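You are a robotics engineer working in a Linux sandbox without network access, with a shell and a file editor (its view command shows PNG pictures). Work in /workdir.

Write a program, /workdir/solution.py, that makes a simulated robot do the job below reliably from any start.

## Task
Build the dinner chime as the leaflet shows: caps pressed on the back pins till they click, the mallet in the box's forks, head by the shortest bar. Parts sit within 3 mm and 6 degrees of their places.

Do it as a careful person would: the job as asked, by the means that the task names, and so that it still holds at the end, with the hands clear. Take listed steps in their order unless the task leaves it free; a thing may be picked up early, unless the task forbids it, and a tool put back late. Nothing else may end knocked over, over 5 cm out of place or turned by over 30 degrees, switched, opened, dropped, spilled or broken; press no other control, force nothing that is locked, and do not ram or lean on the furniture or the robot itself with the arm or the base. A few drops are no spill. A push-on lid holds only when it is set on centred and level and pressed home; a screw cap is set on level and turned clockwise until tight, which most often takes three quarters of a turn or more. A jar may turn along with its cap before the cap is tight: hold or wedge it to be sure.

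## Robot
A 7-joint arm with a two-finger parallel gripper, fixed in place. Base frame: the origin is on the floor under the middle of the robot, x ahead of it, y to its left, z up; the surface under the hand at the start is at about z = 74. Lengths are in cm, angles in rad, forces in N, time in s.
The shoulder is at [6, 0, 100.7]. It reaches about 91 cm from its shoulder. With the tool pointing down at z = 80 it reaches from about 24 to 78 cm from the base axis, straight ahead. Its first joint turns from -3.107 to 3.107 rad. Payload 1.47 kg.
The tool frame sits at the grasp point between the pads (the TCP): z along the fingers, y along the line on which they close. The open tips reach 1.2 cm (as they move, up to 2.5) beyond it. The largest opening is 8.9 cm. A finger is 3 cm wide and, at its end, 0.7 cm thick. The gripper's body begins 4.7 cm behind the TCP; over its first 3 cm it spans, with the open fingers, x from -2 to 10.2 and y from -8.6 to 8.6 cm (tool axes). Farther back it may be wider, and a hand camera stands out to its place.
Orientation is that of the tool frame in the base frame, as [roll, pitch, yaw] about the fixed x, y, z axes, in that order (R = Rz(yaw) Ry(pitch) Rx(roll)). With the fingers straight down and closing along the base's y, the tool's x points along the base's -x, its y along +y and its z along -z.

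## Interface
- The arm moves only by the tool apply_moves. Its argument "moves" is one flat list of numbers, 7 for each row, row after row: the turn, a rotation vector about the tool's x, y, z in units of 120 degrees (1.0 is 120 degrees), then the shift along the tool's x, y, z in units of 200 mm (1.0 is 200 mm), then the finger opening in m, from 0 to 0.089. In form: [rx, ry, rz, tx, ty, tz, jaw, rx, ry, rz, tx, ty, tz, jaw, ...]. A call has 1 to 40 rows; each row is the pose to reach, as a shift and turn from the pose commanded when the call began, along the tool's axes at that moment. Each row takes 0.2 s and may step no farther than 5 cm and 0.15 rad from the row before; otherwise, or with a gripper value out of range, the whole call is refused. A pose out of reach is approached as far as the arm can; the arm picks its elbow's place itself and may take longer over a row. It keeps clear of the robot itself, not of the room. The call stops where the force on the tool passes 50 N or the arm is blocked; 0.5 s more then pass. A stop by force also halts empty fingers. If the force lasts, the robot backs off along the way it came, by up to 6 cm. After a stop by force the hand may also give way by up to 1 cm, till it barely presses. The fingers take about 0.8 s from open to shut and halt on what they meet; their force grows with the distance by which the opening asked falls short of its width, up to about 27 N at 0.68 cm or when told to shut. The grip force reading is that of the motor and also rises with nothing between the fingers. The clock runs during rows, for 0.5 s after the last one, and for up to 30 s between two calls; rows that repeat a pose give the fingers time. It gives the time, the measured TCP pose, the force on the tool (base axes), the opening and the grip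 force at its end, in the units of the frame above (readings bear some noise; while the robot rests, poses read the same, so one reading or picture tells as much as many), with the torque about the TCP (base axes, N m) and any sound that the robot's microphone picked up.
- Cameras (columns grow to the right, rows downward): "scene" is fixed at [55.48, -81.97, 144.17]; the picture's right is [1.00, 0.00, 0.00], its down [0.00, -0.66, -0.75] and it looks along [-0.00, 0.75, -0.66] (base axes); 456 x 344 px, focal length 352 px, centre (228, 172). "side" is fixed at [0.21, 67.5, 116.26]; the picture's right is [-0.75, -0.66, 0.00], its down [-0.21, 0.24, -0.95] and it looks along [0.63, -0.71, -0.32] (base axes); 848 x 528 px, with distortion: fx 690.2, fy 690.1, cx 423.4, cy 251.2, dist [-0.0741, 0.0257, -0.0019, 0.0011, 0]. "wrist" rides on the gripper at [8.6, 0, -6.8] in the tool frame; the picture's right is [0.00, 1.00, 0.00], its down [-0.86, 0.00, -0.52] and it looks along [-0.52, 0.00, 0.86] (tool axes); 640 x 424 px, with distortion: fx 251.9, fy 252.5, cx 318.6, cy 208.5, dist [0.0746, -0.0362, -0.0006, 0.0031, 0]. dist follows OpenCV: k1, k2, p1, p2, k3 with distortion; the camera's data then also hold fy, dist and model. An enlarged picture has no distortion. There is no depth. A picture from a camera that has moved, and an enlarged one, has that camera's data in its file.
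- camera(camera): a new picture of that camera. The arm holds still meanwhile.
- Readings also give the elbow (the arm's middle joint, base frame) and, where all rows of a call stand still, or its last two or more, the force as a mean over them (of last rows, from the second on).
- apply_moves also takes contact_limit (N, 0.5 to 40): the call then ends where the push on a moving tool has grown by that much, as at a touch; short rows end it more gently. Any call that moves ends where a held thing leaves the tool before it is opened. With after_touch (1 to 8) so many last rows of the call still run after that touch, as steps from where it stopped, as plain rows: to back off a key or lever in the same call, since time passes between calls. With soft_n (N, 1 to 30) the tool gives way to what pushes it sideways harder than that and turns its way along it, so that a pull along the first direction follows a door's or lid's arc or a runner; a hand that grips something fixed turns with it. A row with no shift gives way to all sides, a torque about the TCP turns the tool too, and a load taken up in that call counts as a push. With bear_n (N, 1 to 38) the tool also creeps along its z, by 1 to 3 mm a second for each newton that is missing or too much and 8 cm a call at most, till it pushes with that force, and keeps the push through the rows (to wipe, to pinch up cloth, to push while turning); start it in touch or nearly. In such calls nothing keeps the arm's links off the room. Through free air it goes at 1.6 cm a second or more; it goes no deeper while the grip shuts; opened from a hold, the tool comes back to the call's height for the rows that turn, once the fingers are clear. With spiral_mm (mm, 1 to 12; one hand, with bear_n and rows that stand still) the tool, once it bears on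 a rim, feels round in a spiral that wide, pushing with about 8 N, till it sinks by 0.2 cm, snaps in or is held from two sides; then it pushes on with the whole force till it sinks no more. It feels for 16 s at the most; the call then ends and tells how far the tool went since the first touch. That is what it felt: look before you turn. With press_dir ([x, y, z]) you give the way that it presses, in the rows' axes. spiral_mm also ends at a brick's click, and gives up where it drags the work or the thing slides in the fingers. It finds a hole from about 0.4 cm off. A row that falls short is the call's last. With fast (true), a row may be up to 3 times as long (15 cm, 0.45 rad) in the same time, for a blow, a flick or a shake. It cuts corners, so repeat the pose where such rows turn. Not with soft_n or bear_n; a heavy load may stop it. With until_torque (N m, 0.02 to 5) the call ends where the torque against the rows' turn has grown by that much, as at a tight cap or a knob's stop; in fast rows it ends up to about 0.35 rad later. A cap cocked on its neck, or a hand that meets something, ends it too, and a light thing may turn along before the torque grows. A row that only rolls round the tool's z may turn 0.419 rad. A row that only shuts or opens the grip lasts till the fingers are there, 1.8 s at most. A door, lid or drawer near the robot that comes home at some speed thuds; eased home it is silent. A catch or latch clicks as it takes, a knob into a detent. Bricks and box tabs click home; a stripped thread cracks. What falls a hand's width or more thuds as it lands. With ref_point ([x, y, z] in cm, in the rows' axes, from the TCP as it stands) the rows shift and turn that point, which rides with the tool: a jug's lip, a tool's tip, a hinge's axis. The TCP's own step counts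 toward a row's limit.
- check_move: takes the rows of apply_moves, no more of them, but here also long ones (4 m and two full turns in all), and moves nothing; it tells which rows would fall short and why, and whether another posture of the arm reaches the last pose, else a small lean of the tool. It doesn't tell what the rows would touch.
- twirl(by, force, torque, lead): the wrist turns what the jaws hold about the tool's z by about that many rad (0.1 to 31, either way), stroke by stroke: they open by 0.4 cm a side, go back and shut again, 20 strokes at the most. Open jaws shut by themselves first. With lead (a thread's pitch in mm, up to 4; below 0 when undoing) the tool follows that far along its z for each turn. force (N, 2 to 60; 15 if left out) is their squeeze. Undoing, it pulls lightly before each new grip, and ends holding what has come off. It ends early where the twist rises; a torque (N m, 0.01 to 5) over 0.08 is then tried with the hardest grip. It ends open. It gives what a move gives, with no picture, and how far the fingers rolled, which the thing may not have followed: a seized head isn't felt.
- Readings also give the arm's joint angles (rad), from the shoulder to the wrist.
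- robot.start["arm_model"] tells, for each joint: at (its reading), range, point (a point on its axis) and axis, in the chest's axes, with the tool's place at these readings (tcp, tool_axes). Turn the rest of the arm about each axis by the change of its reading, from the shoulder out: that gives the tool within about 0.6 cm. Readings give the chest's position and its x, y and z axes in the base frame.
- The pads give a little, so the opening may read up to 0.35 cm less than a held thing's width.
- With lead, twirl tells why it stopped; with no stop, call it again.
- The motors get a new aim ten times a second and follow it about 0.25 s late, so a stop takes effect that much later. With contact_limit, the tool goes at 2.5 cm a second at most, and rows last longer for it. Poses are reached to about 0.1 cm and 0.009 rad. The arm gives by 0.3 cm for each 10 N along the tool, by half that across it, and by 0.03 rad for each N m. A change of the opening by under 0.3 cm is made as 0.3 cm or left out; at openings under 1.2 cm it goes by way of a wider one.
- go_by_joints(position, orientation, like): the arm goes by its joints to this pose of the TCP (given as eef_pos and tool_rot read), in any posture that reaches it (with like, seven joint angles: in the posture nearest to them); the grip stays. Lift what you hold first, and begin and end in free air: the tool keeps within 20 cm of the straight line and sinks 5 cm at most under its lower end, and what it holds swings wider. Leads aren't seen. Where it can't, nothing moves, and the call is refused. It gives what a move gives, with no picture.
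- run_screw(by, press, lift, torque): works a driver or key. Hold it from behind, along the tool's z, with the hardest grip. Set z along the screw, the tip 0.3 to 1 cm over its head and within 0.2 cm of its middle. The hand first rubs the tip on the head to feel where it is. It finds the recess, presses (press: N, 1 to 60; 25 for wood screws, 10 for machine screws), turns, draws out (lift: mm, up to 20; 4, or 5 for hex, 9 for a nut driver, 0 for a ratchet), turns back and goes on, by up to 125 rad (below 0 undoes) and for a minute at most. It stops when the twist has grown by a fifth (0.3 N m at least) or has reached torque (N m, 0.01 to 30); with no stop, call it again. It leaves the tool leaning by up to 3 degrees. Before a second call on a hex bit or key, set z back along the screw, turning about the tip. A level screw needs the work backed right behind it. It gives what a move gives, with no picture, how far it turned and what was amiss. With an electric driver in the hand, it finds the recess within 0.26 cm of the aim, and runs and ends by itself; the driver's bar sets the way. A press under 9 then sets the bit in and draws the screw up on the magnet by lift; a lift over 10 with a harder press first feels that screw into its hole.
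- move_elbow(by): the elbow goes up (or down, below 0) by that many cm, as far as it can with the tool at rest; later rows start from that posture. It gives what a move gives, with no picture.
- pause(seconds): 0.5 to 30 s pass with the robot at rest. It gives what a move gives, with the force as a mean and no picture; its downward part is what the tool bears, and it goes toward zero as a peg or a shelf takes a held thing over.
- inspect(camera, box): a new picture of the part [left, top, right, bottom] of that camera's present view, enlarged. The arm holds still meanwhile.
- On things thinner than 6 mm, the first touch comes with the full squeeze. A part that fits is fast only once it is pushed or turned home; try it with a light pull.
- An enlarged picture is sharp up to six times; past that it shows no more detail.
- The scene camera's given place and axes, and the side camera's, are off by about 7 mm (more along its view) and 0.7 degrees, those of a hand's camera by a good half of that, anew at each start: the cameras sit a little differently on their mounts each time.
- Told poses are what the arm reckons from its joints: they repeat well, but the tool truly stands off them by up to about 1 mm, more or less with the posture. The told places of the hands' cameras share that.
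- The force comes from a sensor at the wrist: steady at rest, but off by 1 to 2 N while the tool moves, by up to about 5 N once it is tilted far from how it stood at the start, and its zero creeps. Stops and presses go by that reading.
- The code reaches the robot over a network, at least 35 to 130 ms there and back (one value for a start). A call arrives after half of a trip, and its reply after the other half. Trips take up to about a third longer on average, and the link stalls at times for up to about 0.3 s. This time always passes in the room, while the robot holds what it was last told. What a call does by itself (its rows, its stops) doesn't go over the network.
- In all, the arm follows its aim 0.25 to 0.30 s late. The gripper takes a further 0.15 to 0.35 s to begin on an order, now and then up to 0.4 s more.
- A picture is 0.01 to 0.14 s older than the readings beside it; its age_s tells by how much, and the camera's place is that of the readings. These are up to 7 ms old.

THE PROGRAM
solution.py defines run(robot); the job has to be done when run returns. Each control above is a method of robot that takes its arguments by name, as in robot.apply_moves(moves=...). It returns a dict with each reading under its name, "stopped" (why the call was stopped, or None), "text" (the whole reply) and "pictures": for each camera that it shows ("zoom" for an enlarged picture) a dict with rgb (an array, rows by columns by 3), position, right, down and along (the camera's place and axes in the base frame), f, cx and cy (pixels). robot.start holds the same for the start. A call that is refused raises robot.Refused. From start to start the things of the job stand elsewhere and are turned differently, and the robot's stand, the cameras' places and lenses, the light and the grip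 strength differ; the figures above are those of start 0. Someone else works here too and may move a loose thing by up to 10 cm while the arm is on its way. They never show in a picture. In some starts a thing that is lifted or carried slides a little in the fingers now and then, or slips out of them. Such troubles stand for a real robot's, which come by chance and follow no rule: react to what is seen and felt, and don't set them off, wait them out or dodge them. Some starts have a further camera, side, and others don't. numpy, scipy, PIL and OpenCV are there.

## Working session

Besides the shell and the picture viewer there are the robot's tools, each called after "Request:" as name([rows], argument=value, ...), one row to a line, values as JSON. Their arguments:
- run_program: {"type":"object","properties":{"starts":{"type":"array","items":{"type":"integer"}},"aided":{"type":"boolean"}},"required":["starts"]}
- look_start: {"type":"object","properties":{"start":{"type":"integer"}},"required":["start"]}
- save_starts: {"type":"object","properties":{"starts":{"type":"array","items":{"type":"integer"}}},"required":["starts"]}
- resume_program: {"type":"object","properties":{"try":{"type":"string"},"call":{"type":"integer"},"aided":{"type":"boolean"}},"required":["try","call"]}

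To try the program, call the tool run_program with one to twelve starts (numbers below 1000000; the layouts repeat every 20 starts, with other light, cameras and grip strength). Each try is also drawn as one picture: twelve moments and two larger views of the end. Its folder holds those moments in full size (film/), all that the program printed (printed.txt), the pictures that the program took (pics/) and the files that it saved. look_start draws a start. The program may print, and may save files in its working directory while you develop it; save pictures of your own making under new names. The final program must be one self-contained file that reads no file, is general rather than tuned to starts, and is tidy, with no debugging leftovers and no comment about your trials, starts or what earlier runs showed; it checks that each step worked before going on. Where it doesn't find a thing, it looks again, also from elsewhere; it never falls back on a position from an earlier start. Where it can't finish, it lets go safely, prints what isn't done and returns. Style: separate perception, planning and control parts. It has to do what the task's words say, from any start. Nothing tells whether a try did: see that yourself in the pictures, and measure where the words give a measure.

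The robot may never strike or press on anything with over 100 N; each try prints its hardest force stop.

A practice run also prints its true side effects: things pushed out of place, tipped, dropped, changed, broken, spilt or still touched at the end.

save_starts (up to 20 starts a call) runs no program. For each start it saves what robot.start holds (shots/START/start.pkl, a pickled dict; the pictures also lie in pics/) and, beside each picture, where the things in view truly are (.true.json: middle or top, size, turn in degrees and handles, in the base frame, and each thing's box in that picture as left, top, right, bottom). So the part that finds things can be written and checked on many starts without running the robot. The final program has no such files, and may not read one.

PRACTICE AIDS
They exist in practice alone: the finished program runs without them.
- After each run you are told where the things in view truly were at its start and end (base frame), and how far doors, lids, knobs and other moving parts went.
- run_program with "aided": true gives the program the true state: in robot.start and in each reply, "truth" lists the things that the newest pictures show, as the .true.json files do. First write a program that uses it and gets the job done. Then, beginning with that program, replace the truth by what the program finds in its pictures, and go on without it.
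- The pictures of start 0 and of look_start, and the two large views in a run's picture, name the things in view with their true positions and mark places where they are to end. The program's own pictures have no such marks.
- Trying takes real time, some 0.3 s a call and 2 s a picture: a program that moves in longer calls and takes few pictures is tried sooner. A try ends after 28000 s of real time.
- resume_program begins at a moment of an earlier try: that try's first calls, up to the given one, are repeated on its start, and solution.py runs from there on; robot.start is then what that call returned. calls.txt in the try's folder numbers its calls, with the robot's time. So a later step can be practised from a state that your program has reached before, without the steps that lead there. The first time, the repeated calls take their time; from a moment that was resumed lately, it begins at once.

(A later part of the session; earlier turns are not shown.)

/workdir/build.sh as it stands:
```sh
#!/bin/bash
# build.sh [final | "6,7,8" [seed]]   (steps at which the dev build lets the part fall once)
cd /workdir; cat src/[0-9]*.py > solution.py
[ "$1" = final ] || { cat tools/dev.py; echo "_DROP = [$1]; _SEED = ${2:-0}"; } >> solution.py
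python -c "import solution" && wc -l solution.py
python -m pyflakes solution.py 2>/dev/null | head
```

```bash
cd /workdir && cat src/27_stray.py src/30_scene.py
```

```text
# ---------------------------------------------------------------------------------------------------------------------
# Perception: parts that have strayed and may lie anyhow
# ---------------------------------------------------------------------------------------------------------------------

def carve_lumps(views, shape, centre, radius, table_z, screens):
    """Clouds of points round a centre that have the part's shade from all sides, the likeliest first."""
    cell = 0.35
    across = np.arange(-radius, radius, cell)
    heights = table_z + np.arange(0.2, 9.0, cell)
    grid = np.stack(np.meshgrid(centre[0] + across, centre[1] + across, heights, indexing="ij"), axis=-1)
    points, shade = grid.reshape(-1, 3), SHADE_OF[shape.kind]
    alike = np.array([view.sample(view.shade(shade), view.project(points)[0].reshape(len(across), -1, 2)).ravel() > 0.5
                      for view in views])
    some = np.flatnonzero(alike.sum(axis=0) >= 2)
    seen = np.array([view.sees(points[some], screens, border=0) for view in views])
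    votes, against = (seen & alike[:, some]).sum(axis=0), (seen & ~alike[:, some]).sum(axis=0)
    score = np.zeros(len(points))
    score[some] = np.where(votes >= 2, votes - 0.5 * against, 0.0)
    labels, count = ndimage.label(score.reshape(grid.shape[:3]) > 0, np.ones((3, 3, 3)))
    lumps, least_cells = [], 0.12 * np.prod(shape.size) / cell ** 3
    for label in range(1, count + 1):
        members = np.flatnonzero(labels.ravel() == label)
        levels = [level for level in (3.0, 2.0, 1.5) if (score[members] >= level).sum() > least_cells]
        if levels:
            cloud = points[members[score[members] >= levels[0]]]
            lumps.append((np.linalg.norm(cloud.mean(axis=0)[:2] - centre[:2]) - 20.0 * levels[0], cloud))
    return [cloud for _, cloud in sorted(lumps, key=lambda lump: lump[0])]


def find_dots(view, shade):
    """The directions in which a view shows small dark spots within a material."""
    kernel = cv2.getStructuringElement(cv2.MORPH_ELLIPSE, (13, 13))
    around, within = (cv2.morphologyEx(image, cv2.MORPH_CLOSE, kernel) for image in (view.light, view.shade(shade)))
    dark = (view.light < 0.72 * around) & (within > 0.5)
    _, _, stats, centres = cv2.connectedComponentsWithStats(dark.astype(np.uint8))
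    small = (stats[:, [cv2.CC_STAT_WIDTH, cv2.CC_STAT_HEIGHT]].max(axis=1) <= 14) & (stats[:, cv2.CC_STAT_AREA] >= 3)
    return [unit(point - view.eye) for point in view.on_plane(centres[small], 0.0)] if small.any() else []


def along_axis(middle, axis):
    """The pose with its x along the axis and its y level."""
    y = unit(np.cross(UP, axis))
    return pose_of(np.column_stack([axis, y, np.cross(axis, y)]), middle)


def poses_by_holes(shape, views, table_z):
    """The poses in which two neighbouring holes of a part would be at dark spots that two views agree on."""
    dots = {view: find_dots(view, shape.pieces[0].shade) for view in views}
    poses = []
    for one, other in combinations(views, 2):
        holes = []
        for ray, other_ray in product(dots[one], dots[other]):
            lengths = np.linalg.lstsq(np.column_stack([ray, -other_ray]), other.eye - one.eye, rcond=None)[0]
            here, there = one.eye + lengths[0] * ray, other.eye + lengths[1] * other_ray
            if np.linalg.norm(here - there) < 0.25 and table_z < here[2] < table_z + 12.0:
                holes.append((here + there) / 2)
        for first, second in combinations(holes, 2):
            axis = unit(second - first)
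            if abs(np.linalg.norm(second - first) - (shape.holes[1] - shape.holes[0])) < 0.3 and abs(axis[2]) < 0.8:
                for x in np.add(shape.holes[:-1], shape.holes[1:]) / 2:
                    pose = along_axis((first + second) / 2, axis) @ flat_pose(x, 0, -shape.size[2] / 2)
                    if all(gap_xy(pose, known) > 0.6 or abs(axis @ known[:3, 0]) < 0.99 for known in poses):
                        poses.append(pose)
    return poses


def poses_by_cloud(shape, cloud):
    """The ways in which a long part might fill a cloud of points."""
    middle = cloud.mean(axis=0)
    axis = np.linalg.svd(cloud - middle, full_matrices=False)[2][0]
    rolls = {"strip": (0, 90), "bar": (0, 35, -35, 70, -70), "mallet": (0,)}[shape.kind]
    return [rolled(along_axis(middle, sign * axis), rad(roll))
            for sign in ((1, -1) if shape is MALLET else (1,)) for roll in rolls]


def settled(shape, pose, table_z):
    """The fitted pose, right side up as far as the part's symmetry goes, and on the table if it is nearly so."""
    if shape is MALLET:
        return along_axis(pose[:3, 3], pose[:3, 0])
    if shape is CAP:
        tilt = min((0.0, math.pi / 2, math.pi), key=lambda rest: abs(tilt_of(pose) - rest))
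        if abs(tilt_of(pose) - tilt) > rad(12):
            return pose
        pose = flat_pose(*pose[:3, 3], math.atan2(pose[1, 2], pose[0, 2])) @ twist([0, 0, 0, 0, tilt, 0])
    else:
        pose = pose if pose[2, 2] >= 0 else rolled(pose, math.pi)
        if abs(pose[2, 0]) > rad(1.2):
            return pose
        pose = pose @ twist([0, 0, 0, *pose[:3, :3].T @ np.cross(pose[:3, 0], pose[:3, 0] * [1, 1, 0])])
    over_table = lowest(apply(pose, shape.pieces[0].points)) - table_z
    return shifted(pose, -UP * over_table) if over_table < 0.3 else pose


def aligned(view, shape, pose):
    """A twin of the view, with its camera shifted within the arm's own error till the part appears at the pose."""
    fit = fit_shape(shape, pose, [view], (0.15, 0.15, 0.15, 0.001, 0.001, 0.001), (0.3, 0.12))
    shift, sight = pose[:3, 3] - fit.pose[:3, 3], unit(pose[:3, 3] - view.eye)
    twin = copy(view)
    twin.told = shifted(view.told, shift - (shift @ sight) * sight)
    return twin


def merit_of(fit):
    return fit.support * min(fit.seen / 0.5, 1.0) - 0.05 * fit.error


def fit_stray_cap(cloud, views, screens):
    """The best fit of a cap to the place of a cloud of points: upright, on its head or on its side."""
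    def fit_from(pose):
        twins = views
        for reaches in ((0.6, 0.3), (0.25, 0.15)):
            pose = fit_shape(CAP, pose, twins, (0.6, 0.6, 0.6, 0.1, 0.1, 0.001), reaches, screens).pose
            twins = [aligned(view, CAP, pose) for view in views]
        return fit_shape(CAP, pose, twins, (0.2, 0.2, 0.2, 0.2, 0.2, 0.001), (0.15, 0.08, 0.04), screens)

    turns = [(0, 0), (0, 180)] + [(yaw, 90) for yaw in range(0, 360, 30)]
    middle = cloud.mean(axis=0)
    fits = [fit_from(flat_pose(*middle, rad(yaw)) @ twist([0, 0, 0, 0, rad(tilt), 0])) for yaw, tilt in turns]
    return max(fits, key=lambda fit: merit_of(fit) - 0.1 * sum(bore_agreement(view, fit.pose) < 0 for view in views))


def fit_long_stray(shape, guesses, views, known):
    """The best fit of a long part from these guesses, other than to the known ones. A level part lies on a face."""
    def fit_from(guess, roll=0.001):
        return fit_shape(shape, guess, views, (2.0, 0.6, 0.6, roll, 0.05, 0.05), (1.0, 0.5, 0.25, 0.15, 0.1))

    def merit(fit):
        spine = spine_of(shape, fit.pose, 0.6)
        taken = any(distance_to([(pose, (shape.size[0] + 6.0, 0.0, 2.0))], spine).max() < 0.7 for pose in known)
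        return 0.0 if taken else merit_of(fit) - 0.1 * (0.1 < abs(fit.pose[2, 1]) < 0.97)

    fits = sorted(map(fit_from, guesses), key=merit, reverse=True)
    slid = [fit_from(fit.pose @ flat_pose(slide, 0, 0)) for fit in fits[:2] for slide in np.arange(-7.5, 7.6, 1.5)]
    best = max(fits + slid, key=merit)
    if shape.holes and (abs(best.pose[2, 0]) > rad(2) or best.support < 0.5):
        canted = [fit_from(best.pose @ twist([slide, 0, 0, roll, 0, 0]), 0.2)
                  for roll in (-0.3, 0.3) for slide in (-2.0, 0.0, 2.0)]
        best = max([best] + [fit for fit in canted if merit_of(fit) > merit_of(best) + 0.04], key=merit_of)
    return best if merit(best) else replace(best, support=0.0)


def stray_places(scene, shape, views, spot):
    """Where round a spot the views suggest that the part lies, the likeliest place first."""
    clouds = carve_lumps(views, shape, spot, 22.0, scene.table_z, scene.screens_of(shape.kind))
    guesses = poses_by_holes(shape, views, scene.table_z) if shape.holes else []
    fit = fit_long_stray(shape, guesses, views, scene.poses_of(shape.kind)) if guesses else None
    return ([fit.pose[:3, 3]] if fit and fit.support > 0.5 else []) + [cloud.mean(axis=0) for cloud in clouds]


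def find_stray(scene, shape, views, place):
    """The pose of a part that lies anyhow at about this place, or None."""
    screens = scene.screens_of(shape.kind)
    clouds = carve_lumps(views, shape, place, 0.8 * shape.size[0] + 2.0, scene.table_z, screens)
    if shape is CAP:
        fit = fit_stray_cap(clouds[0], views, screens) if clouds else None
    else:
        guesses = poses_by_holes(shape, views, scene.table_z) if shape.holes else []
        guesses += poses_by_cloud(shape, clouds[0]) if clouds else []
        fit = fit_long_stray(shape, guesses, views, scene.poses_of(shape.kind)) if guesses else None
    return settled(shape, fit.pose, scene.table_z) if fit and fit.support > 0.5 and fit.seen > 0.3 else None


# ---------------------------------------------------------------------------------------------------------------------
# Perception: what is known of the table
# ---------------------------------------------------------------------------------------------------------------------

@dataclass(eq=False)
class Part:
    shape: Shape
    pose: np.ndarray
    quality: float = 0.0
    seen_in: View = None
    strayed: bool = False   # it does not lie as the kit is laid out


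@dataclass
class Scene:
    """The box, the parts still lying about, the places that others were taken from, and the steps done."""
    wanted: list
    table_z: float = TABLE_Z
    box: np.ndarray = None
    loose: list = field(default_factory=list)
    taken: list = field(default_factory=list)
    done: list = field(default_factory=list)
    stands: dict = field(default_factory=dict)
    shunned: list = field(default_factory=list)     # hand poses that did not work out
    box_support: float = 0.72                       # asked of a view of the box; it is eased after each false alarm

    @property
    def top_z(self):
        return self.table_z + BOX_HEIGHT

    @property
    def open_steps(self):
        return [step for step in self.wanted if step not in self.done]

    def level(self, box):
        return flat_pose(*box[:2, 3], self.top_z, yaw_of(box))

    def lying(self, shape):
        return [part for part in self.loose if part.shape is shape]

    def needed(self, shape):
        return sum(step.shape is shape for step in self.open_steps)

    def is_free(self, step):
        """Whether a seated part could be taken off again."""
        if step.shape is STRIP:
            return not any(other.shape in BARS for other in self.done)
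        if step.shape in BARS:
            return not any(other.shape is CAP and abs(other.seat[0, 3] - step.seat[0, 3]) < 1.0 for other in self.done)
        return step.shape is MALLET

    def near_box(self, point):
        return np.linalg.norm(point - self.box[:3, 3]) < 20.0

    def placed(self, but=None):
        """The shape and pose of each part whose place is known."""
        return [(step.shape, self.box @ step.seat) for step in self.done if step is not but] \
            + [(part.shape, part.pose) for part in self.loose if part is not but]

    def poses_of(self, kind):
        return [pose for shape, pose in self.placed() if shape.kind == kind]

    def screens_of(self, kind):
        return [hull for shape, pose in self.placed() if shape.kind == kind for hull in envelope(shape, pose, 0.15)]

    def take_up(self, part):
        self.loose.remove(part)
        if not part.strayed:
            self.taken.append(part)

    # The box

    def fork_screens(self, box):
        return [apply(box, cuboid((1.3, 2.6, 2.8), (x, MALLET_SEAT[1], 1.4))) for x in FORK_XS]

    def fit_box(self, guess, view, screens, reaches):
        """Its height is left a little free, since the arm's own reckoning varies that much with its posture."""
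        fit = fit_shape(assembly(self.done), self.level(guess), [view], (0.5, 0.5, 0.1, 0.001, 0.001, 0.03), reaches,
                        self.fork_screens(guess) + list(screens))
        sure = fit.support > self.box_support and max(fit.spread[:2]) < 0.1
        return fit if sure and abs(fit.pose[2, 3] - self.top_z) < 0.35 else None

    def follow_box(self, view, screens=()):
        """Sharpen the box's pose from a view, or find where it has gone; tells whether the view shows it well."""
        fit = self.fit_box(self.box, view, screens, (0.6, 0.3, 0.15, 0.08))
        if fit is None:
            found = find_box(view, self.top_z, yaw_of(self.box))
            fit = found and self.fit_box(found.pose, view, screens, (1.0, 0.6, 0.3, 0.15, 0.08))
        if fit is not None:
            self.box = flat_pose(*fit.pose[:3, 3], yaw_of(fit.pose))
        return fit is not None

    def misfit(self, step, pose):
        """How far a part is from its seat, as a shift in the box's frame and an angle."""
        local = inverse(self.box) @ pose
        axis = 2 if step.shape is CAP else 0
        alike = local[:3, axis] @ step.seat[:3, axis]
        if step.shape.holes:
            alike = min(abs(alike), abs(local[2, 2]))
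        return local[:3, 3] - step.seat[:3, 3], math.acos(np.clip(alike, -1, 1))

    def sight_seated(self, step, view):
        """The pose in which the view shows a part on its seat, if it does."""
        layers = ("strip", "bar", "cap")
        above = layers[layers.index(step.shape.kind) + 1:] if step.shape.kind in layers else ()
        screens = self.fork_screens(self.box) + [hull for kind in above for hull in self.screens_of(kind)]
        fit = fit_resting(step.shape, self.box @ step.seat, view, (0.5, 0.3, 0.15, 0.1), screens)
        shift, angle = self.misfit(step, fit.pose)
        near = np.linalg.norm(shift) < (0.9 if step.shape is MALLET else 0.35) and angle < rad(4)
        least_support = {"bar": 0.78, "cap": 0.45}.get(step.shape.kind, 0.6)
        return fit.pose if near and fit.support > least_support and fit.seen > 0.15 else None

    # The loose parts

    def update(self, view):
        """Take over what a view shows of the loose parts: where they lie now, and which are gone."""
        for kind in dict.fromkeys(step.shape.kind for step in self.open_steps):
            for shape, fit in find_parts(view, kind, self.table_z + LAID_OUT_AT[kind]):
                if self.needed(shape) and self._may_lie_at(shape, fit.pose, view):
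                    self._note(Part(shape, fit.pose, fit.support * min(fit.seen, 0.8), view))
        box = [apply(self.box, cuboid((28.0, 26.0, 8.0), (0, 0, -0.5)))]
        for part in [part for part in self.loose if part.seen_in is not view]:
            share = view.share(part.shape.pieces[0].shade, spine_of(part.shape, part.pose, 0.8), box)
            if share is not None and share < 0.15 and np.linalg.norm(part.pose[:3, 3] - view.eye) < 45:
                self.loose.remove(part)
        self._note_stands()

    def follow(self, part, view):
        """Sharpen a part's pose from a near view; tells whether it is still there and lies as it was thought to."""
        if part.seen_in is not view:
            fit = fit_resting(replace(part.shape, play=0.04), part.pose, view) if part.shape is not CAP \
                else fit_resting(CAP, part.pose, view, (0.8, 0.4, 0.2, 0.1, 0.05))
            if fit.support > (0.6 if part.strayed else 0.75) and fit.seen > 0.3 and max(fit.spread[:2]) < 0.1:
                part.pose, part.seen_in = fit.pose, view
        return part.seen_in is view

    def unexplained(self, view, shape):
        """The places on the table of patches that have this part's shade and belong to no known part."""
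        known = self.screens_of(shape.kind)
        area = shape.size[0] * shape.size[1]
        return [blob.centre for blob in find_blobs(view, SHADE_OF[shape.kind], self.table_z + 1.0)
                if 0.3 * area < blob.area < 4.0 * area and view.sees(blob.centre[None], known)[0]]

    def _may_lie_at(self, shape, pose, view):
        """Parts on the box, the strays and the drawings on the leaflet are not parts as they are laid out."""
        x, y, _ = np.abs(apply(inverse(self.box), pose[:3, 3]))
        hulls = [apply(self.box, cuboid((BOX_SIZE[0] - 3, BOX_SIZE[1] - 3, 3.0), (0, 0, 1.5)))]
        hulls += [hull for part in self.loose if part.strayed and part.shape.kind == shape.kind
                  for hull in envelope(part.shape, part.pose)]
        on_box = x < BOX_SIZE[0] / 2 and y < BOX_SIZE[1] / 2
        if on_box or any(behind_hull(view.eye, hull, pose[None, :3, 3])[0] for hull in hulls):
            return False
        return shape is not CAP or (view.share("table", apply(pose, ring(2.2))) or 0) > 0.25

    def _note(self, new):
        """A sighting sharpens the known part at that place; one elsewhere has to be clear or wanted to count."""
        known = sorted(self.lying(new.shape), key=lambda part: gap_xy(part.pose, new.pose))
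        if known and gap_xy(known[0].pose, new.pose) < 1.5:
            old = known[0]
            if new.quality > min(old.quality - 0.1, 0.7) and not old.strayed:
                turn = wrap(yaw_of(new.pose) - yaw_of(old.pose))
                turn = 0.0 if new.shape is CAP else turn if new.shape is MALLET else wrap(2 * turn) / 2
                old.pose = flat_pose(*new.pose[:3, 3], yaw_of(old.pose) + turn)
                old.quality, old.seen_in = new.quality, new.seen_in
        elif len(known) < self.needed(new.shape):
            self.loose.append(new)
        elif new.quality > 0.72:
            old = known[0]
            same = len(known) == 1 or distance_to([(old.pose, old.shape.size)], new.pose[None, :3, 3])[0] < 1.0
            if same and old.seen_in is not new.seen_in and gap_xy(old.pose, new.pose) < 12 and new.shape is not CAP:
                self.loose.remove(old)
            self.loose.append(new)

    def _note_stands(self):
        """The rack lies under the bars and the holder under the mallet, as long as those have not been taken."""
        bars = [part.pose for part in self.loose if part.shape.kind == "bar" and not part.strayed]
        if len(bars) == len(BARS):
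            centre = np.mean([pose[:2, 3] for pose in bars], axis=0)
            rack = flat_pose(*centre, self.table_z, yaw_of(bars[0]) + math.pi / 2)
            rails = [(rack @ flat_pose(0, y, RACK_HEIGHT / 2), (23.0, 1.2, RACK_HEIGHT)) for y in (-4.0, 4.0)]
            self.stands["rack"] = rails + [(rack @ flat_pose(x, 0, 0.3), (1.2, 9.2, 0.6)) for x in (-10.6, 10.6)]
        for mallet in self.lying(MALLET):
            if not mallet.strayed:
                holder = flat_pose(*mallet.pose[:2, 3], self.table_z, yaw_of(mallet.pose))
                forks = [(holder @ flat_pose(x, 0, 1.6), (1.0, 2.3, 3.2)) for x in (-6.52, 5.98)]
                self.stands["holder"] = [(holder @ flat_pose(-0.3, 0, 0.25), (14.5, 3.6, 0.5))] + forks

    def obstacles(self, but=None):
        """Everything that the hand has to keep off, as (pose, size) of cuboids. It cannot get under a part either."""
        things = [(self.box @ flat_pose(0, 0, -BOX_HEIGHT / 2), BOX_SIZE[:2] + (BOX_HEIGHT,))]
        things += [(self.box @ flat_pose(x, MALLET_SEAT[1], 1.35), (1.0, 2.3, 2.7)) for x in FORK_XS]
        things += [(self.box @ flat_pose(*pin_xy(column, back), PIN_HEIGHT / 2), (0.5, 0.5, PIN_HEIGHT))
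                   for column in range(4) for back in (False, True)]
        things += [thing for stand in self.stands.values() for thing in stand]
        for shape, pose in self.placed(but):
            under = pose[2, 3] - self.table_z if tilt_of(pose) < rad(2) else 0.0
            things.append((shifted(pose, -UP * under / 2), np.add(shape.size, UP * under)))
            if shape is MALLET:
                things.append((pose @ flat_pose(HEAD_X, 0, 0), (2 * HEAD_RADIUS,) * 3))
        return things

    def depth_on_table(self, points):
        """How far the points lie within the area spanned by all that stands or has stood on the table."""
        things = self.obstacles() + [(part.pose, part.shape.size) for part in self.taken]
        area = cv2.convexHull(np.vstack([apply(pose, cuboid(size))[:, :2] for pose, size in things]).astype(np.float32))
        return np.array([cv2.pointPolygonTest(area, (float(x), float(y)), True) for x, y, _ in points])


def top_of(thing):
    return apply(thing[0], cuboid(thing[1]))[:, 2].max()


def distance_to(things, points):
    nearest = np.full(len(points), 99.0)
    for pose, size in things:
        out = np.abs((points - pose[:3, 3]) @ pose[:3, :3]) - np.array(size) / 2
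        nearest = np.minimum(nearest, np.linalg.norm(np.maximum(out, 0), axis=1) + np.minimum(out.max(axis=1), 0))
    return nearest
```

```bash
cd /workdir && cat src/20_view.py src/50_arm.py; cat /tmp/t1.py; cat /tmp/sv.py
```

```text
# ---------------------------------------------------------------------------------------------------------------------
# Perception: pictures
# ---------------------------------------------------------------------------------------------------------------------

def ramp(value, zero_at, one_at):
    return np.clip((value - zero_at) / (one_at - zero_at), 0.0, 1.0)


def hull_seen_from(eye, points):
    """The corners of a convex body's outline as seen from a point, in clockwise order on the picture."""
    rays = points - eye
    rays /= np.linalg.norm(rays, axis=1, keepdims=True)
    along = rays.mean(axis=0)
    along /= np.linalg.norm(along)
    right = np.cross(along, np.eye(3)[np.argmin(np.abs(along))])
    right /= np.linalg.norm(right)
    flat = np.column_stack([rays @ right, rays @ np.cross(along, right)]) / np.maximum(rays @ along, 0.02)[:, None]
    return cv2.convexHull((flat * 1000).astype(np.float32), clockwise=False, returnPoints=False)[:, 0]


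def behind_hull(eye, hull, points):
    """Which of the points lie within the outline of a convex body, as seen from the eye."""
    corners = hull[hull_seen_from(eye, hull)] - eye
    normals = np.cross(corners, np.roll(corners, -1, axis=0))
    return np.all((points - eye) @ normals.T > 0, axis=1)


def told_pose(picture):
    axes = np.column_stack([picture["right"], picture["down"], picture["along"]])
    return pose_of(Rotation.from_matrix(axes).as_matrix(), picture["position"])


class Mount:
    """How the hand camera truly sits, as a correction to its told pose."""

    def __init__(self):
        self.error = np.eye(4)


class View:
    """One picture of the hand camera, with its geometry and its colours relative to the table's."""

    def __init__(self, picture, tool, opening, mount, table_colour=None):
        self.rgb = np.asarray(picture["rgb"], np.float32)
        self.told = told_pose(picture)
        self.tool, self.mount = tool, mount
        self.focal = picture["f"]
        self.matrix = np.array([[picture["f"], 0, picture["cx"] - 0.5],
                                [0, picture.get("fy", picture["f"]), picture["cy"] - 0.5], [0, 0, 1]])
        self.dist = np.array(picture.get("dist", np.zeros(5)), float)
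        self.screens = [apply(tool, hull) for hull in finger_hulls(opening)]
        self.smooth = cv2.GaussianBlur(np.sqrt(self.rgb + 8), (0, 0), 0.7)
        self._shades = {}
        self._measure_colours(table_colour)

    def _measure_colours(self, table_colour):
        image = cv2.GaussianBlur(self.rgb, (0, 0), 0.8) + 6
        redness, yellowness = np.log(image[..., 0] / image[..., 1]), np.log(image[..., 1] / image[..., 2])
        light = image.mean(axis=2)
        if table_colour is None:
            creamy = (np.abs(redness - 0.06) < 0.16) & (np.abs(yellowness - 0.19) < 0.17) & (light > 90)
            table = creamy & (image.max(axis=2) < 257)
            table_colour = (0.06, 0.19, 220.0)
            if table.sum() > 3000:
                table_colour = (np.median(redness[table]), np.median(yellowness[table]), np.median(light[creamy]))
        self.table_colour = table_colour
        self.redness, self.yellowness = redness - table_colour[0], yellowness - table_colour[1]
        self.light = light / table_colour[2]

    def shade(self, name):
        """How much each pixel looks like the named material, from 0 to 1."""
        if name not in self._shades:
            r, y, light = self.redness, self.yellowness, self.light
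            lit = ramp(light, 0.08, 0.16)
            rules = {
                "green": lambda: ramp(r, -0.2, -0.45) * ramp(y, -0.1, 0.05),
                "maroon": lambda: ramp(r - np.maximum(y, 0), 0.35, 0.65) * ramp(r, 0.45, 0.65),
                "red": lambda: self.shade("maroon") * lit,
                "gold": lambda: ramp(y - np.maximum(r, 0), 0.25, 0.45) * ramp(r, -0.2, -0.05) * lit,
                "glare": lambda: ramp(self.rgb[..., :2].min(axis=2), 225, 250) * ramp(light, 1.0, 1.1),
                "brass": lambda: np.maximum(self.shade("gold"), self.shade("glare")),
                "wood": lambda: (ramp(r, 0.1, 0.24) * ramp(r, 0.75, 0.6) * ramp(y, 0.6, 0.45)
                                 * ramp(light, 0.8, 0.6) * lit),
                "tan": lambda: (ramp(r, 0.05, 0.15) * ramp(y, 0.08, 0.2) * ramp(y, 0.7, 0.55)
                                * ramp(light, 0.3, 0.45) * ramp(r - y, 0.2, 0.05)),
                "dark": lambda: ramp(light, 0.5, 0.35) * ramp(np.abs(r), 0.25, 0.12) * ramp(y, 0.2, 0.05),
                "hole": lambda: ramp(light, 0.28, 0.16),
                "table": lambda: ramp(np.abs(r), 0.2, 0.12) * ramp(np.abs(y), 0.3, 0.2) * ramp(light, 0.35, 0.5),
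            }
            self._shades[name] = rules[name]().astype(np.float32)
        return self._shades[name]

    @property
    def pose(self):
        return self.told @ self.mount.error

    @property
    def eye(self):
        return self.pose[:3, 3]

    def project(self, points, pose=None):
        """Pixels and depths of base-frame points."""
        local = apply(inverse(self.pose if pose is None else pose), points)
        depth = local[:, 2]
        x, y = np.clip(local[:, :2] / np.maximum(depth, 1e-3)[:, None], -1.5, 1.5).T
        k1, k2, p1, p2, k3 = self.dist[:5]
        r2 = x * x + y * y
        gain = 1 + r2 * (k1 + r2 * (k2 + r2 * k3))
        bent = np.column_stack([x * gain + 2 * p1 * x * y + p2 * (r2 + 2 * x * x),
                                y * gain + p1 * (r2 + 2 * y * y) + 2 * p2 * x * y])
        bent[r2 > 2.3] = 9.0
        return bent * np.diag(self.matrix)[:2] + self.matrix[:2, 2], depth

    def on_plane(self, pixels, z):
        """Where the rays through these pixels meet a level plane."""
        flat = cv2.undistortPoints(np.asarray(pixels, np.float64).reshape(-1, 1, 2), self.matrix, self.dist)[:, 0]
        rays = np.column_stack([flat, np.ones(len(flat))]) @ self.pose[:3, :3].T
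        return self.eye + rays * ((z - self.eye[2]) / np.minimum(rays[:, 2], -0.05))[:, None]

    def sees(self, points, screens=(), border=4, past_fingers=False):
        """Which base-frame points are in the picture and hidden neither by the fingers nor by the given bodies."""
        pixels, depth = self.project(points)
        height, width = self.rgb.shape[:2]
        seen = (depth > 2) & np.all((pixels >= border) & (pixels <= [width - 1 - border, height - 1 - border]), axis=1)
        for hull in list(screens) + ([] if past_fingers else self.screens):
            seen &= ~behind_hull(self.eye, hull, points)
        return seen

    def sample(self, image, pixels):
        pixels = np.asarray(pixels, np.float32)
        grid = pixels if pixels.ndim == 3 else pixels[None]
        values = cv2.remap(image, grid[..., 0], grid[..., 1], cv2.INTER_LINEAR, borderMode=cv2.BORDER_REPLICATE)
        return values if pixels.ndim == 3 else values[0]

    def share(self, name, points, screens=()):
        """The mean likeness to a material at those of the points that can be seen, or None if too few can."""
        seen = self.sees(points, screens)
        if seen.sum() < 0.3 * len(points):
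            return None
        return float(self.sample(self.shade(name), self.project(points[seen])[0]).mean())

    def plan_map(self, image, z, origin, cell, count):
        """The image laid out on a level plane, with rows along y and columns along x; 0 where it is not seen."""
        ys, xs = np.mgrid[0:count, 0:count] * cell
        points = np.column_stack([xs.ravel() + origin[0], ys.ravel() + origin[1], np.full(xs.size, z)])
        known = self.sees(points).reshape(count, count)
        return self.sample(image, self.project(points)[0].reshape(count, count, 2)) * known


# ---------------------------------------------------------------------------------------------------------------------
# Perception: fitting shapes to their outlines
# ---------------------------------------------------------------------------------------------------------------------

ON_TABLE = (2.0, 2.0, 0.02, 0.002, 0.002, 0.3)
MOUNT_SPREAD = np.array([0.3, 0.3, 0.6, 0.008, 0.008, 0.008])


@dataclass
class Fit:
    """A pose, with how well the pictures bear it out."""
    pose: np.ndarray
    support: float          # share of the visible outline that was found where the pose puts it
    seen: float             # share of the outline that was visible
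    spread: np.ndarray      # how uncertain the pose's six numbers remain
    error: float = 0.0      # of the outline, in pixels


@dataclass
class Match:
    """Outline points of a shape, each with the edge that a view shows near it."""
    view: View
    points: np.ndarray
    edges: np.ndarray
    normals: np.ndarray
    strength: np.ndarray
    worth: np.ndarray       # less where the points crowd in the picture

    def misses(self, pose, mount_error=None):
        """How many pixels each point is off its edge."""
        camera = None if mount_error is None else self.view.told @ mount_error
        return ((self.view.project(apply(pose, self.points), camera)[0] - self.edges) * self.normals).sum(axis=1)

    def pixels_per_cm(self, pose):
        return self.view.focal / self.view.project(apply(pose, self.points))[1]


def outline_points(piece, eye):
    """Points along a piece's outline as seen from the eye, and its direction there, both in the piece's frame."""
    corners = piece.points[hull_seen_from(eye, piece.points)]
    steps = np.roll(corners, -1, axis=0) - corners
    lengths = np.linalg.norm(steps, axis=1)
    ends = np.cumsum(lengths)
    marks = np.arange(piece.spacing / 2, ends[-1], piece.spacing)
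    edge = np.searchsorted(ends, marks)
    points = corners[edge] + steps[edge] * (1 - (ends[edge] - marks) / lengths[edge])[:, None]
    keep = points[:, 2] > piece.points[:, 2].max() - 1e-6 if piece.top_only else np.ones(len(points), bool)
    return points[keep], (steps[edge] / lengths[edge, None])[keep]


def find_edges(view, shade, pixels, normals, reach):
    """Along each normal, the offset in pixels of the best step from the shade to anything else, and its strength."""
    half = math.ceil(reach.max()) + 4
    offsets = np.arange(-2 * half, 2 * half + 1) / 2
    grid = pixels[:, None] + normals[:, None] * offsets[None, :, None]
    colour, likeness = view.sample(view.smooth, grid), view.sample(view.shade(shade), grid)
    step = np.linalg.norm(colour[:, 6:-2] - colour[:, 2:-6], axis=2)
    inside, outside, offsets = likeness[:, :-8], likeness[:, 8:], offsets[4:-4]
    peak = np.zeros(step.shape, bool)
    peak[:, 1:-1] = (step[:, 1:-1] >= step[:, :-2]) & (step[:, 1:-1] > step[:, 2:])
    strength = np.minimum(step, 3.0) / 3.0 * (0.2 + 0.8 * inside) * (1 - 0.8 * outside) * peak
    strength *= np.abs(offsets) <= reach[:, None]
    best = np.clip(np.argmax(strength * np.exp(-0.5 * (offsets / reach[:, None]) ** 2), axis=1), 1, len(offsets) - 2)
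    rows = np.arange(len(best))
    before, at, after = step[rows, best - 1], step[rows, best], step[rows, best + 1]
    shift = np.clip(0.5 * (before - after) / np.minimum(before - 2 * at + after, -1e-6), -0.5, 0.5)
    return offsets[best] + shift / 2, strength[rows, best]


def match_outline(shape, pose, view, reach_cm, screens, past_fingers):
    """The outline points of the shape that the view shows (or None), and how many there are in all."""
    eye = apply(inverse(pose), view.eye)
    found, total = [], 0
    for piece in shape.pieces:
        points, tangents = outline_points(piece, eye)
        total += len(points)
        others = [apply(pose, other.points) for other in shape.pieces
                  if other is not piece and other.shade != "hole" and other.layer >= piece.layer]
        seen = view.sees(apply(pose, points), list(screens) + others, past_fingers=past_fingers)
        if not seen.any():
            continue
        points, tangents = points[seen], tangents[seen]
        pixels, depth = view.project(apply(pose, points))
        along = view.project(apply(pose, points + 0.05 * tangents))[0] - pixels
        scale = np.linalg.norm(along, axis=1) + 1e-9
        normals = np.column_stack([along[:, 1], -along[:, 0]]) / scale[:, None] * (-1 if piece.hollow else 1)
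        reach = np.clip(reach_cm * view.focal / depth, 2.0, 40.0)
        offset, strength = find_edges(view, piece.shade, pixels, normals, reach)
        worth = np.minimum(scale / 0.05 * piece.spacing / 3.0, 1.0)
        found.append((points, pixels + normals * offset[:, None], normals, strength, worth))
    return (Match(view, *map(np.concatenate, zip(*found))) if found else None), total


def fit_shape(shape, guess, views, freedom=ON_TABLE, reaches=(0.8, 0.4, 0.2, 0.1), screens=(), mount=None,
              past_fingers=False):
    """Move the shape till its outline meets the edges in the views.

    `freedom` is how far it may plausibly be from the guess, in its own frame. With `mount`, the way in which the
    camera sits on the hand is fitted too. `past_fingers` is for a thing between the pads, which they cannot hide.
    """
    spread = np.array(freedom, float)
    params = np.zeros(6)
    if mount is not None:
        spread = np.concatenate([spread, MOUNT_SPREAD])
        params = np.concatenate([params, mount.error[:3, 3], turn_between(np.eye(4), mount.error)])

    def misses(matches, values):
        moved, mount_error = guess @ twist(values[:6]), None if mount is None else twist(values[6:])
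        return np.concatenate([match.misses(moved, mount_error) for match in matches])

    for reach in reaches:
        pose = guess @ twist(params[:6])
        matches, totals = zip(*(match_outline(shape, pose, view, reach, screens, past_fingers) for view in views))
        matches = list(filter(None, matches))
        if not matches:
            return Fit(guess, 0.0, 0.0, spread[:6])
        strength = np.concatenate([match.strength for match in matches])
        worth = np.concatenate([match.worth for match in matches])
        pixels_per_cm = np.concatenate([match.pixels_per_cm(guess) for match in matches])
        for narrowing in (1.0, 0.5, 0.3, 0.2):
            miss = misses(matches, params)
            nudged = params + 1e-4 * np.eye(len(params))
            slopes = np.column_stack([misses(matches, values) - miss for values in nudged]) / 1e-4
            tolerance = np.maximum(reach * np.abs(pixels_per_cm) * narrowing, 0.7)
            weight = ramp(strength, 0.03, 0.3) * worth / (1 + (miss / tolerance) ** 2) ** 2
            normal = slopes.T @ (slopes * weight[:, None]) + np.diag(spread ** -2)
            params = params - np.linalg.solve(normal, slopes.T @ (weight * miss) + params / spread ** 2)
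        if mount is not None:
            mount.error = twist(params[6:])
    miss = misses(matches, params)
    agrees = (np.abs(miss) < np.maximum(1.3, shape.play * pixels_per_cm)) & (strength > 0.06)
    return Fit(guess @ twist(params[:6]), support=worth[agrees].sum() / worth.sum(), seen=len(miss) / sum(totals),
               spread=np.sqrt(np.diag(np.linalg.inv(normal)))[:6],
               error=np.sqrt(np.mean(miss[agrees] ** 2)) if agrees.any() else 9.0)


# ---------------------------------------------------------------------------------------------------------------------
# Control
# ---------------------------------------------------------------------------------------------------------------------

class Setback(Exception):
    """A try at a step went wrong in a way that a fresh look and another try may mend."""


class Dropped(Setback):
    """The held part has left the fingers."""

    def __init__(self, shape):
        super().__init__(f"a {shape.kind} slipped out of the fingers")
        self.shape = shape


class OutOfReach(Setback):
    """The arm cannot get to a pose."""


class Unfinished(Exception):
    """The job cannot be finished."""


class Arm:
    """Moves in the base frame, on top of the robot's rows."""

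    def __init__(self, robot):
        self.robot = robot
        self.jaw = robot.start["opening"]
        self.holding, self.held_width = None, 0.0
        self.clicks = 0
        self._note(robot.start)

    def _note(self, reply):
        self.reply = reply
        self.pose = pose_of(Rotation.from_euler("xyz", reply["tool_rot"]).as_matrix(), reply["eef_pos"])
        self.opening = reply["opening"]

    @property
    def z(self):
        return self.pose[2, 3]

    @property
    def turn(self):
        """The wrist's turn, unwrapped to the side that the last joint is really on."""
        turn = wrist_turn(self.pose)
        return turn + 2 * math.pi * round((-self.reply["joint angles"][6] - turn) / (2 * math.pi))

    @property
    def wrist_over(self):
        """Whether the wrist has passed its straight position, beyond which the planned paths do not hold."""
        joints = self.reply["joint angles"]
        return joints[5] < -0.1 or abs(joints[4]) > 2.2

    def _call(self, control, **arguments):
        try:
            self._note(control(**arguments))
        except self.robot.Refused as refusal:
            raise OutOfReach(f"a move was refused: {refusal}") from refusal
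        heard = self.reply["text"].lower().partition("heard:")[2].partition("\n")[0]
        self.clicks += "snap" in heard or "click" in heard
        if self.holding is not None and self.opening < 0.62 * self.held_width:
            shape, self.holding = self.holding, None
            raise Dropped(shape)
        return self.reply["stopped"]

    def _send(self, poses, **options):
        """Run one row for each pose. Returns why the call was stopped, if it was."""
        moves = []
        for pose in poses:
            step = inverse(self.pose) @ pose
            moves += [*turn_between(np.eye(4), step) / rad(120), *step[:3, 3] / 20.0, min(self.jaw, 8.9) / 100]
        return self._call(self.robot.apply_moves, moves=np.array(moves).tolist(), **options)

    def straighten(self, z):
        """Rise to a height and go by the joints into the usual posture, with the elbow up and the wrist bent down."""
        azimuth = azimuth_of(self.pose[:3, 3])
        self.travel(hand_pose(polar(azimuth, 50.0, z), yaw_of(self.pose), rad(10)))
        for height in (z, z + 10.0) if self.z > z - 6.0 else ():
            with suppress(OutOfReach):
                self._call(self.robot.go_by_joints, position=polar(azimuth, 50.0, height).tolist(),
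                           orientation=[math.pi, rad(-15), azimuth], like=[azimuth, 0.0, 0.0, 2.1, 0.0, 0.8, 0.0])
                return

    def travel(self, goal, opening=None):
        """Through free air to the goal, where the arm comes to rest; tells whether it got there."""
        if opening is not None:
            self.jaw = opening
        step_cm, step_rad = (4.5, 0.135) if self.holding is None else (3.0, 0.11)
        for _ in range(8):
            rows = plan_path(self.pose, self.turn, goal, step_cm, step_rad)
            last = len(rows) <= 20
            stopped = self._send(rows + [goal] * 2 if last else rows[:18])
            if stopped and "force" in stopped:
                raise Setback("the hand met something on its way")
            if last and is_near(self.pose, goal, 0.5, 0.03):
                return True
            if last and not stopped:
                break
        return False

    def slide(self, goal, speed, limit=None, rest=0):
        """Straight to the goal at a speed in cm/s. With a force limit, tells whether a touch ended the move."""
        step = inverse(self.pose) @ goal
        six = np.concatenate([step[:3, 3], turn_between(np.eye(4), step)])
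        count = max(math.ceil(np.linalg.norm(six[:3]) / (0.2 * speed)), math.ceil(np.linalg.norm(six[3:]) / 0.08), 1)
        count = min(count, 40 - rest)
        rows = [self.pose @ twist(six * k / count) for k in range(1, count + 1)] + [goal] * rest
        stopped = self._send(rows, **({} if limit is None else {"contact_limit": limit}))
        return bool(stopped) and "force" in stopped

    def lower(self, depth, speed, limit):
        return self.slide(shifted(self.pose, -UP * depth), speed, limit)

    def bear_down(self, force, rows=3, **options):
        """Push down with a steady force, and follow as far as what is pushed gives way."""
        self._send([self.pose] * rows, bear_n=force, press_dir=(self.pose[:3, :3].T @ -UP).tolist(), **options)

    def rise_to(self, z, speed=12.0, rest=0):
        if z > self.z + 0.1:
            limit = max(LONGEST_STRETCH + 0.3, stretch(self.pose))
            self.slide(within_reach(shifted(self.pose, UP * (z - self.z)), limit), speed, rest=rest)

    def set_jaw(self, opening):
        self.jaw, self.holding = opening, None
        self._send([self.pose])

    def close_on(self, shape, width):
        """Shut the fingers on a part; tells whether something of its width is between them."""
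        self.set_jaw(0.0)
        if -0.4 < self.opening - width < (0.8 if shape is CAP else 0.4):
            self.holding, self.held_width = shape, min(self.opening, width)
        return self.holding is not None


class Eye:
    """The hand camera. Its told pose is finer than the tool's reading, so each picture also sharpens the arm's pose."""

    def __init__(self, robot, arm):
        self.robot, self.arm = robot, arm
        self.mount = Mount()
        self._on_tool = []

    def look(self):
        return self._view(self.robot.camera(camera="wrist")["pictures"]["wrist"])

    def zoom(self, view, point, times):
        """An enlarged picture round a point; `view` is a plain one from the same place."""
        height, width = view.rgb.shape[:2]
        half = np.array([width, height]) / (2 * times)
        centre = np.clip(view.project(point[None])[0][0], half, np.array([width, height]) - half)
        box = [int(round(value)) for value in (*(centre - half), *(centre + half))]
        return self._view(self.robot.inspect(camera="wrist", box=box)["pictures"]["zoom"], view.table_colour)

    def _view(self, picture, table_colour=None):
        told = told_pose(picture)
        if len(self._on_tool) < 8:
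            self._on_tool.append(inverse(self.arm.pose) @ told)
        on_tool = np.array(self._on_tool)
        mean = pose_of(Rotation.from_matrix(on_tool[:, :3, :3]).mean().as_matrix(), on_tool[:, :3, 3].mean(axis=0))
        self.arm.pose = told @ inverse(mean)
        return View(picture, self.arm.pose, self.arm.opening, self.mount, table_colour)
import sys; sys.path.insert(0,'/tmp')
from pl import *
np.set_printoptions(precision=2,suppress=True)
sc=scene(5); st=sc.wanted[0]
for p in sc.lying(S.STRIP): sc.take_up(p)
sc.done.append(st); st=sc.wanted[1]
part=S.Part(S.STRIP,S.rolled(S.flat_pose(72.06,-22.57,74.87,np.radians(3)),np.pi/2-0.01),strayed=True); sc.loose.append(part)
print((S.inverse(sc.box)@part.pose)[:3,3])
print(S.plan_taking(sc,[part],st,0.)[0])
for c,w,e in S.shoves(sc,part,sc.obstacles(but=part)): print('%.1f'%c,w,e)
print(S.plan_shove(sc,part), S.plan_rake(sc,part))
import sys; sys.path.insert(0,'/tmp')
from pl import *
rng=np.random.default_rng(0)
for s in (0,2,7,15):
  for name,k,loc,roll in (('bridge',4,(-5.6,1.5,1.9),0),('beside',4,(0.6,1.5,1.3),0),('wedged',5,(0.2,1.5,1.62),14),('ontop',5,(-2.0,1.5,1.9),0)):
    sc=scene(s)
    for st in sc.wanted[:k+1]:
        p=sc.lying(st.shape)[0]; sc.take_up(p); sc.done.append(st)
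    st=sc.done.pop()
    pose=sc.box@S.flat_pose(*loc,np.pi/2 if name!='ontop' else 0.1)@S.twist([0,0,0,np.radians(roll),0,0])
    part=S.Part(st.shape,pose,strayed=True); sc.loose.append(part)
    t0=time.time(); g,p,ready=S.plan_taking(sc,[part],st,0.); t1=time.time(); r=S.plan_shove(sc,part); t2=time.time()
    B=S.inverse(sc.box)
    print(s,name,'grasp',g and ('c%.1f'%g.cost,g.grip[:3,3],ready),'%.1fs'%(t1-t0),'shove',r and ((B@r[0])[:3,3],(B@r[1])[:3,3],np.degrees(S.hand_angles(B@r[0]))),'%.1fs'%(t2-t1))
```

```bash
cd /workdir && cat tools/sub.py && cat /tmp/pl.py && ./build.sh >/dev/null && python /tmp/t1.py && python /tmp/sv.py && grep -n "def fit_resting" -A12 src/25_detect.py
```

```text
def sub(p,*pairs):
    p='/workdir/'+p; s=open(p).read()
    for a,b in pairs:
        assert s.count(a)==1,(p,s.count(a),a)
        s=s.replace(a,b)
    open(p,'w').write(s)
def between(p,a,b,new):
    p='/workdir/'+p; s=open(p).read(); i=s.index(a); j=len(s) if b is None else s.index(b,i+1)
    open(p,'w').write(s[:i]+new+s[j:])
import sys; sys.path.insert(0,'/workdir/tools')
from data import *
import time
S=load(); np.set_printoptions(precision=1,suppress=True)
names={'cushion strip':S.STRIP,'pin cap':S.CAP,'mallet':S.MALLET,'longest chime bar':S.BARS[0],'long chime bar':S.BARS[1],'short chime bar':S.BARS[2],'shortest chime bar':S.BARS[3]}
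def scene(s):
    T=truth(s); sc=S.Scene(S.leaflet_steps())
    t=[t for t in T if t['name']=='sound box'][0]; sc.box=S.flat_pose(*t['centre'][:2],78.4,np.radians(t['yaw']))
    for t in T:
        sh=names.get(t['name'])
        if sh: sc.loose.append(S.Part(sh,S.flat_pose(*t['centre'][:2],74+S.LAID_OUT_AT[sh.kind],np.radians(t['yaw']+(90 if sh.kind=='bar' else 0)))))
    sc._note_stands(); return sc
if __name__=='__main__':
  for s in range(20):
    sc=scene(s); o=[]; t0=time.time()
    for st in sc.wanted:
        G=[(S.plan_grasp(sc,p,st,0.),p) for p in sc.lying(st.shape)]; G=[g for g in G if g[0]]
        if not G:
            p=sc.lying(st.shape)[0]; r=S.plan_rake(sc,p); o.append(st.shape.kind+':NONE '+str(r and (r[0][:3,3],np.degrees(S.hand_angles(r[0])),S.stretch(r[0]))))
        else:
            g,p=min(G,key=lambda g:g[0].cost); h,l,r=np.degrees(S.hand_angles(g.tool))
            if g.cost>1.8: o.append('%s c%.1f l%.0f r%.0f t%.0f x%.1f w%.1f s%.1f'%(st.shape.kind,g.cost,l,r,np.degrees(S.wrist_turn(g.tool)),g.grip[0,3],g.opening,S.stretch(g.tool)))
        sc.take_up(p); sc.done.append(st)
    if o: print(s,'%.0fs'%(time.time()-t0),' | '.join(o))
[  4.46 -13.52  -3.53]
None
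1.8 [-11.98  -0.63  -0.  ] [ 82.55 -22.02  75.75]
16.2 [-7.99 -0.42 -0.  ] [ 82.55 -22.02  75.75]
15.6 [-3.99 -0.21 -0.  ] [ 82.55 -22.02  75.75]
15.6 [3.99 0.21 0.  ] [ 61.57 -23.12  75.75]
16.2 [7.99 0.42 0.  ] [ 61.57 -23.12  75.75]
16.8 [11.98  0.63  0.  ] [ 61.57 -23.12  75.75]
0.8 [ 0.26 -4.99 -0.  ] [ 72.03 -22.06  75.75]
0.5 [ 0.17 -3.2  -0.  ] [ 72.03 -22.06  75.75]
2.7 [ 0.09 -1.8  -0.  ] [ 72.03 -22.06  75.75]
32.7 [-0.09  1.8   0.  ] [ 72.09 -23.08  75.75]
32.9 [-0.17  3.2   0.  ] [ 72.09 -23.08  75.75]
33.2 [-0.26  4.99  0.  ] [ 72.09 -23.08  75.75]
None None
0 bridge grasp ('c8.0', array([ 0. , -0. ,  2.3]), True) 1.4s shove (array([-5.6, 10.4,  4. ]), array([-5.6,  6.1,  4. ]), array([90., 15.,  0.])) 2.6s
0 beside grasp None 1.4s shove (array([ 0.6, -7.8,  3.7]), array([ 0.6, -3.5,  3.7]), array([90., -0.,  0.])) 2.7s
0 wedged grasp None 1.6s shove (array([2.8, 1.5, 4.2]), array([-0.7,  1.5,  4.2]), array([90., -0.,  0.])) 2.6s
0 ontop grasp ('c2.5', array([-0.1,  0. ,  2.5]), True) 0.4s shove (array([6.3, 2.3, 4.3]), array([2. , 1.9, 4.3]), array([ 5.7, -0. ,  0. ])) 2.8s
2 bridge grasp ('c8.1', array([0. , 0. , 2.3]), True) 2.2s shove (array([-5.6, 10.4,  4. ]), array([-5.6,  6.1,  4. ]), array([90., 15.,  0.])) 2.6s
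2 beside grasp None 2.0s shove (array([ 0.6, -7.8,  3.7]), array([ 0.6, -3.5,  3.7]), array([90., -0.,  0.])) 2.7s
2 wedged grasp None 1.9s shove (array([2.8, 1.5, 4.2]), array([-0.7,  1.5,  4.2]), array([90., -0.,  0.])) 2.7s
2 ontop grasp ('c2.5', array([-0.1, -0. ,  2.5]), True) 0.4s shove (array([6.3, 2.3, 4.3]), array([2. , 1.9, 4.3]), array([ 5.7, -0. ,  0. ])) 2.8s
7 bridge grasp ('c8.2', array([0. , 0. , 2.3]), True) 2.9s shove (array([-5.6, -7.8,  3.7]), array([-5.6, -3.5,  3.7]), array([90., -0.,  0.])) 2.7s
7 beside grasp None 3.4s shove (array([ 0.6, 10.8,  3.7]), array([0.6, 6.5, 3.7]), array([90., -0.,  0.])) 2.8s
7 wedged grasp None 3.5s shove (array([2.8, 1.5, 4.2]), array([-0.7,  1.5,  4.2]), array([90., -0.,  0.])) 2.7s
7 ontop grasp ('c2.8', array([0.1, 0. , 2.5]), True) 0.3s shove (array([5.5, 2.2, 4.3]), array([1.2, 1.8, 4.3]), array([95.7, -0. ,  0. ])) 2.5s
15 bridge grasp ('c8.1', array([0. , 0. , 2.3]), True) 1.3s shove (array([-5.6, 10.8,  3.7]), array([-5.6,  6.5,  3.7]), array([90., -0.,  0.])) 2.6s
15 beside grasp None 2.0s shove (array([ 0.6, -7.8,  3.7]), array([ 0.6, -3.5,  3.7]), array([90., -0.,  0.])) 2.9s
15 wedged grasp None 2.4s shove (array([2.8, 1.5, 4.2]), array([-0.7,  1.5,  4.2]), array([90., -0.,  0.])) 2.9s
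15 ontop grasp ('c2.5', array([-0.1,  0. ,  2.5]), True) 0.4s shove (array([6.3, 2.3, 4.3]), array([2. , 1.9, 4.3]), array([ 5.7, -0. ,  0. ])) 3.2s
108:def fit_resting(shape, guess, view, reaches=(0.8, 0.4, 0.2, 0.1), screens=()):
109-    """The pose of a part that rests at the guess's height and tilt."""
110-    attitude = pose_of(guess[:3, :3], 0.0)
111-    tilted = replace(shape, pieces=[replace(piece, points=apply(attitude, piece.points)) for piece in shape.pieces])
112-    freedom = ON_TABLE[:5] + (0.002,) if shape is CAP and abs(guess[2, 2]) > 0.9 else ON_TABLE
113-    fit = fit_shape(tilted, flat_pose(*guess[:3, 3]), [view], freedom, reaches, screens)
114-    return replace(fit, pose=fit.pose @ attitude)
115-
116-
117-def find_parts(view, kind, z):
118-    fits = [(shape, fit_resting(shape, guess, view)) for shape, guess in guess_parts(view, kind, z)]
119-    return [(shape, fit) for shape, fit in fits if fit.support > 0.65 and fit.seen > 0.5]
120-
```

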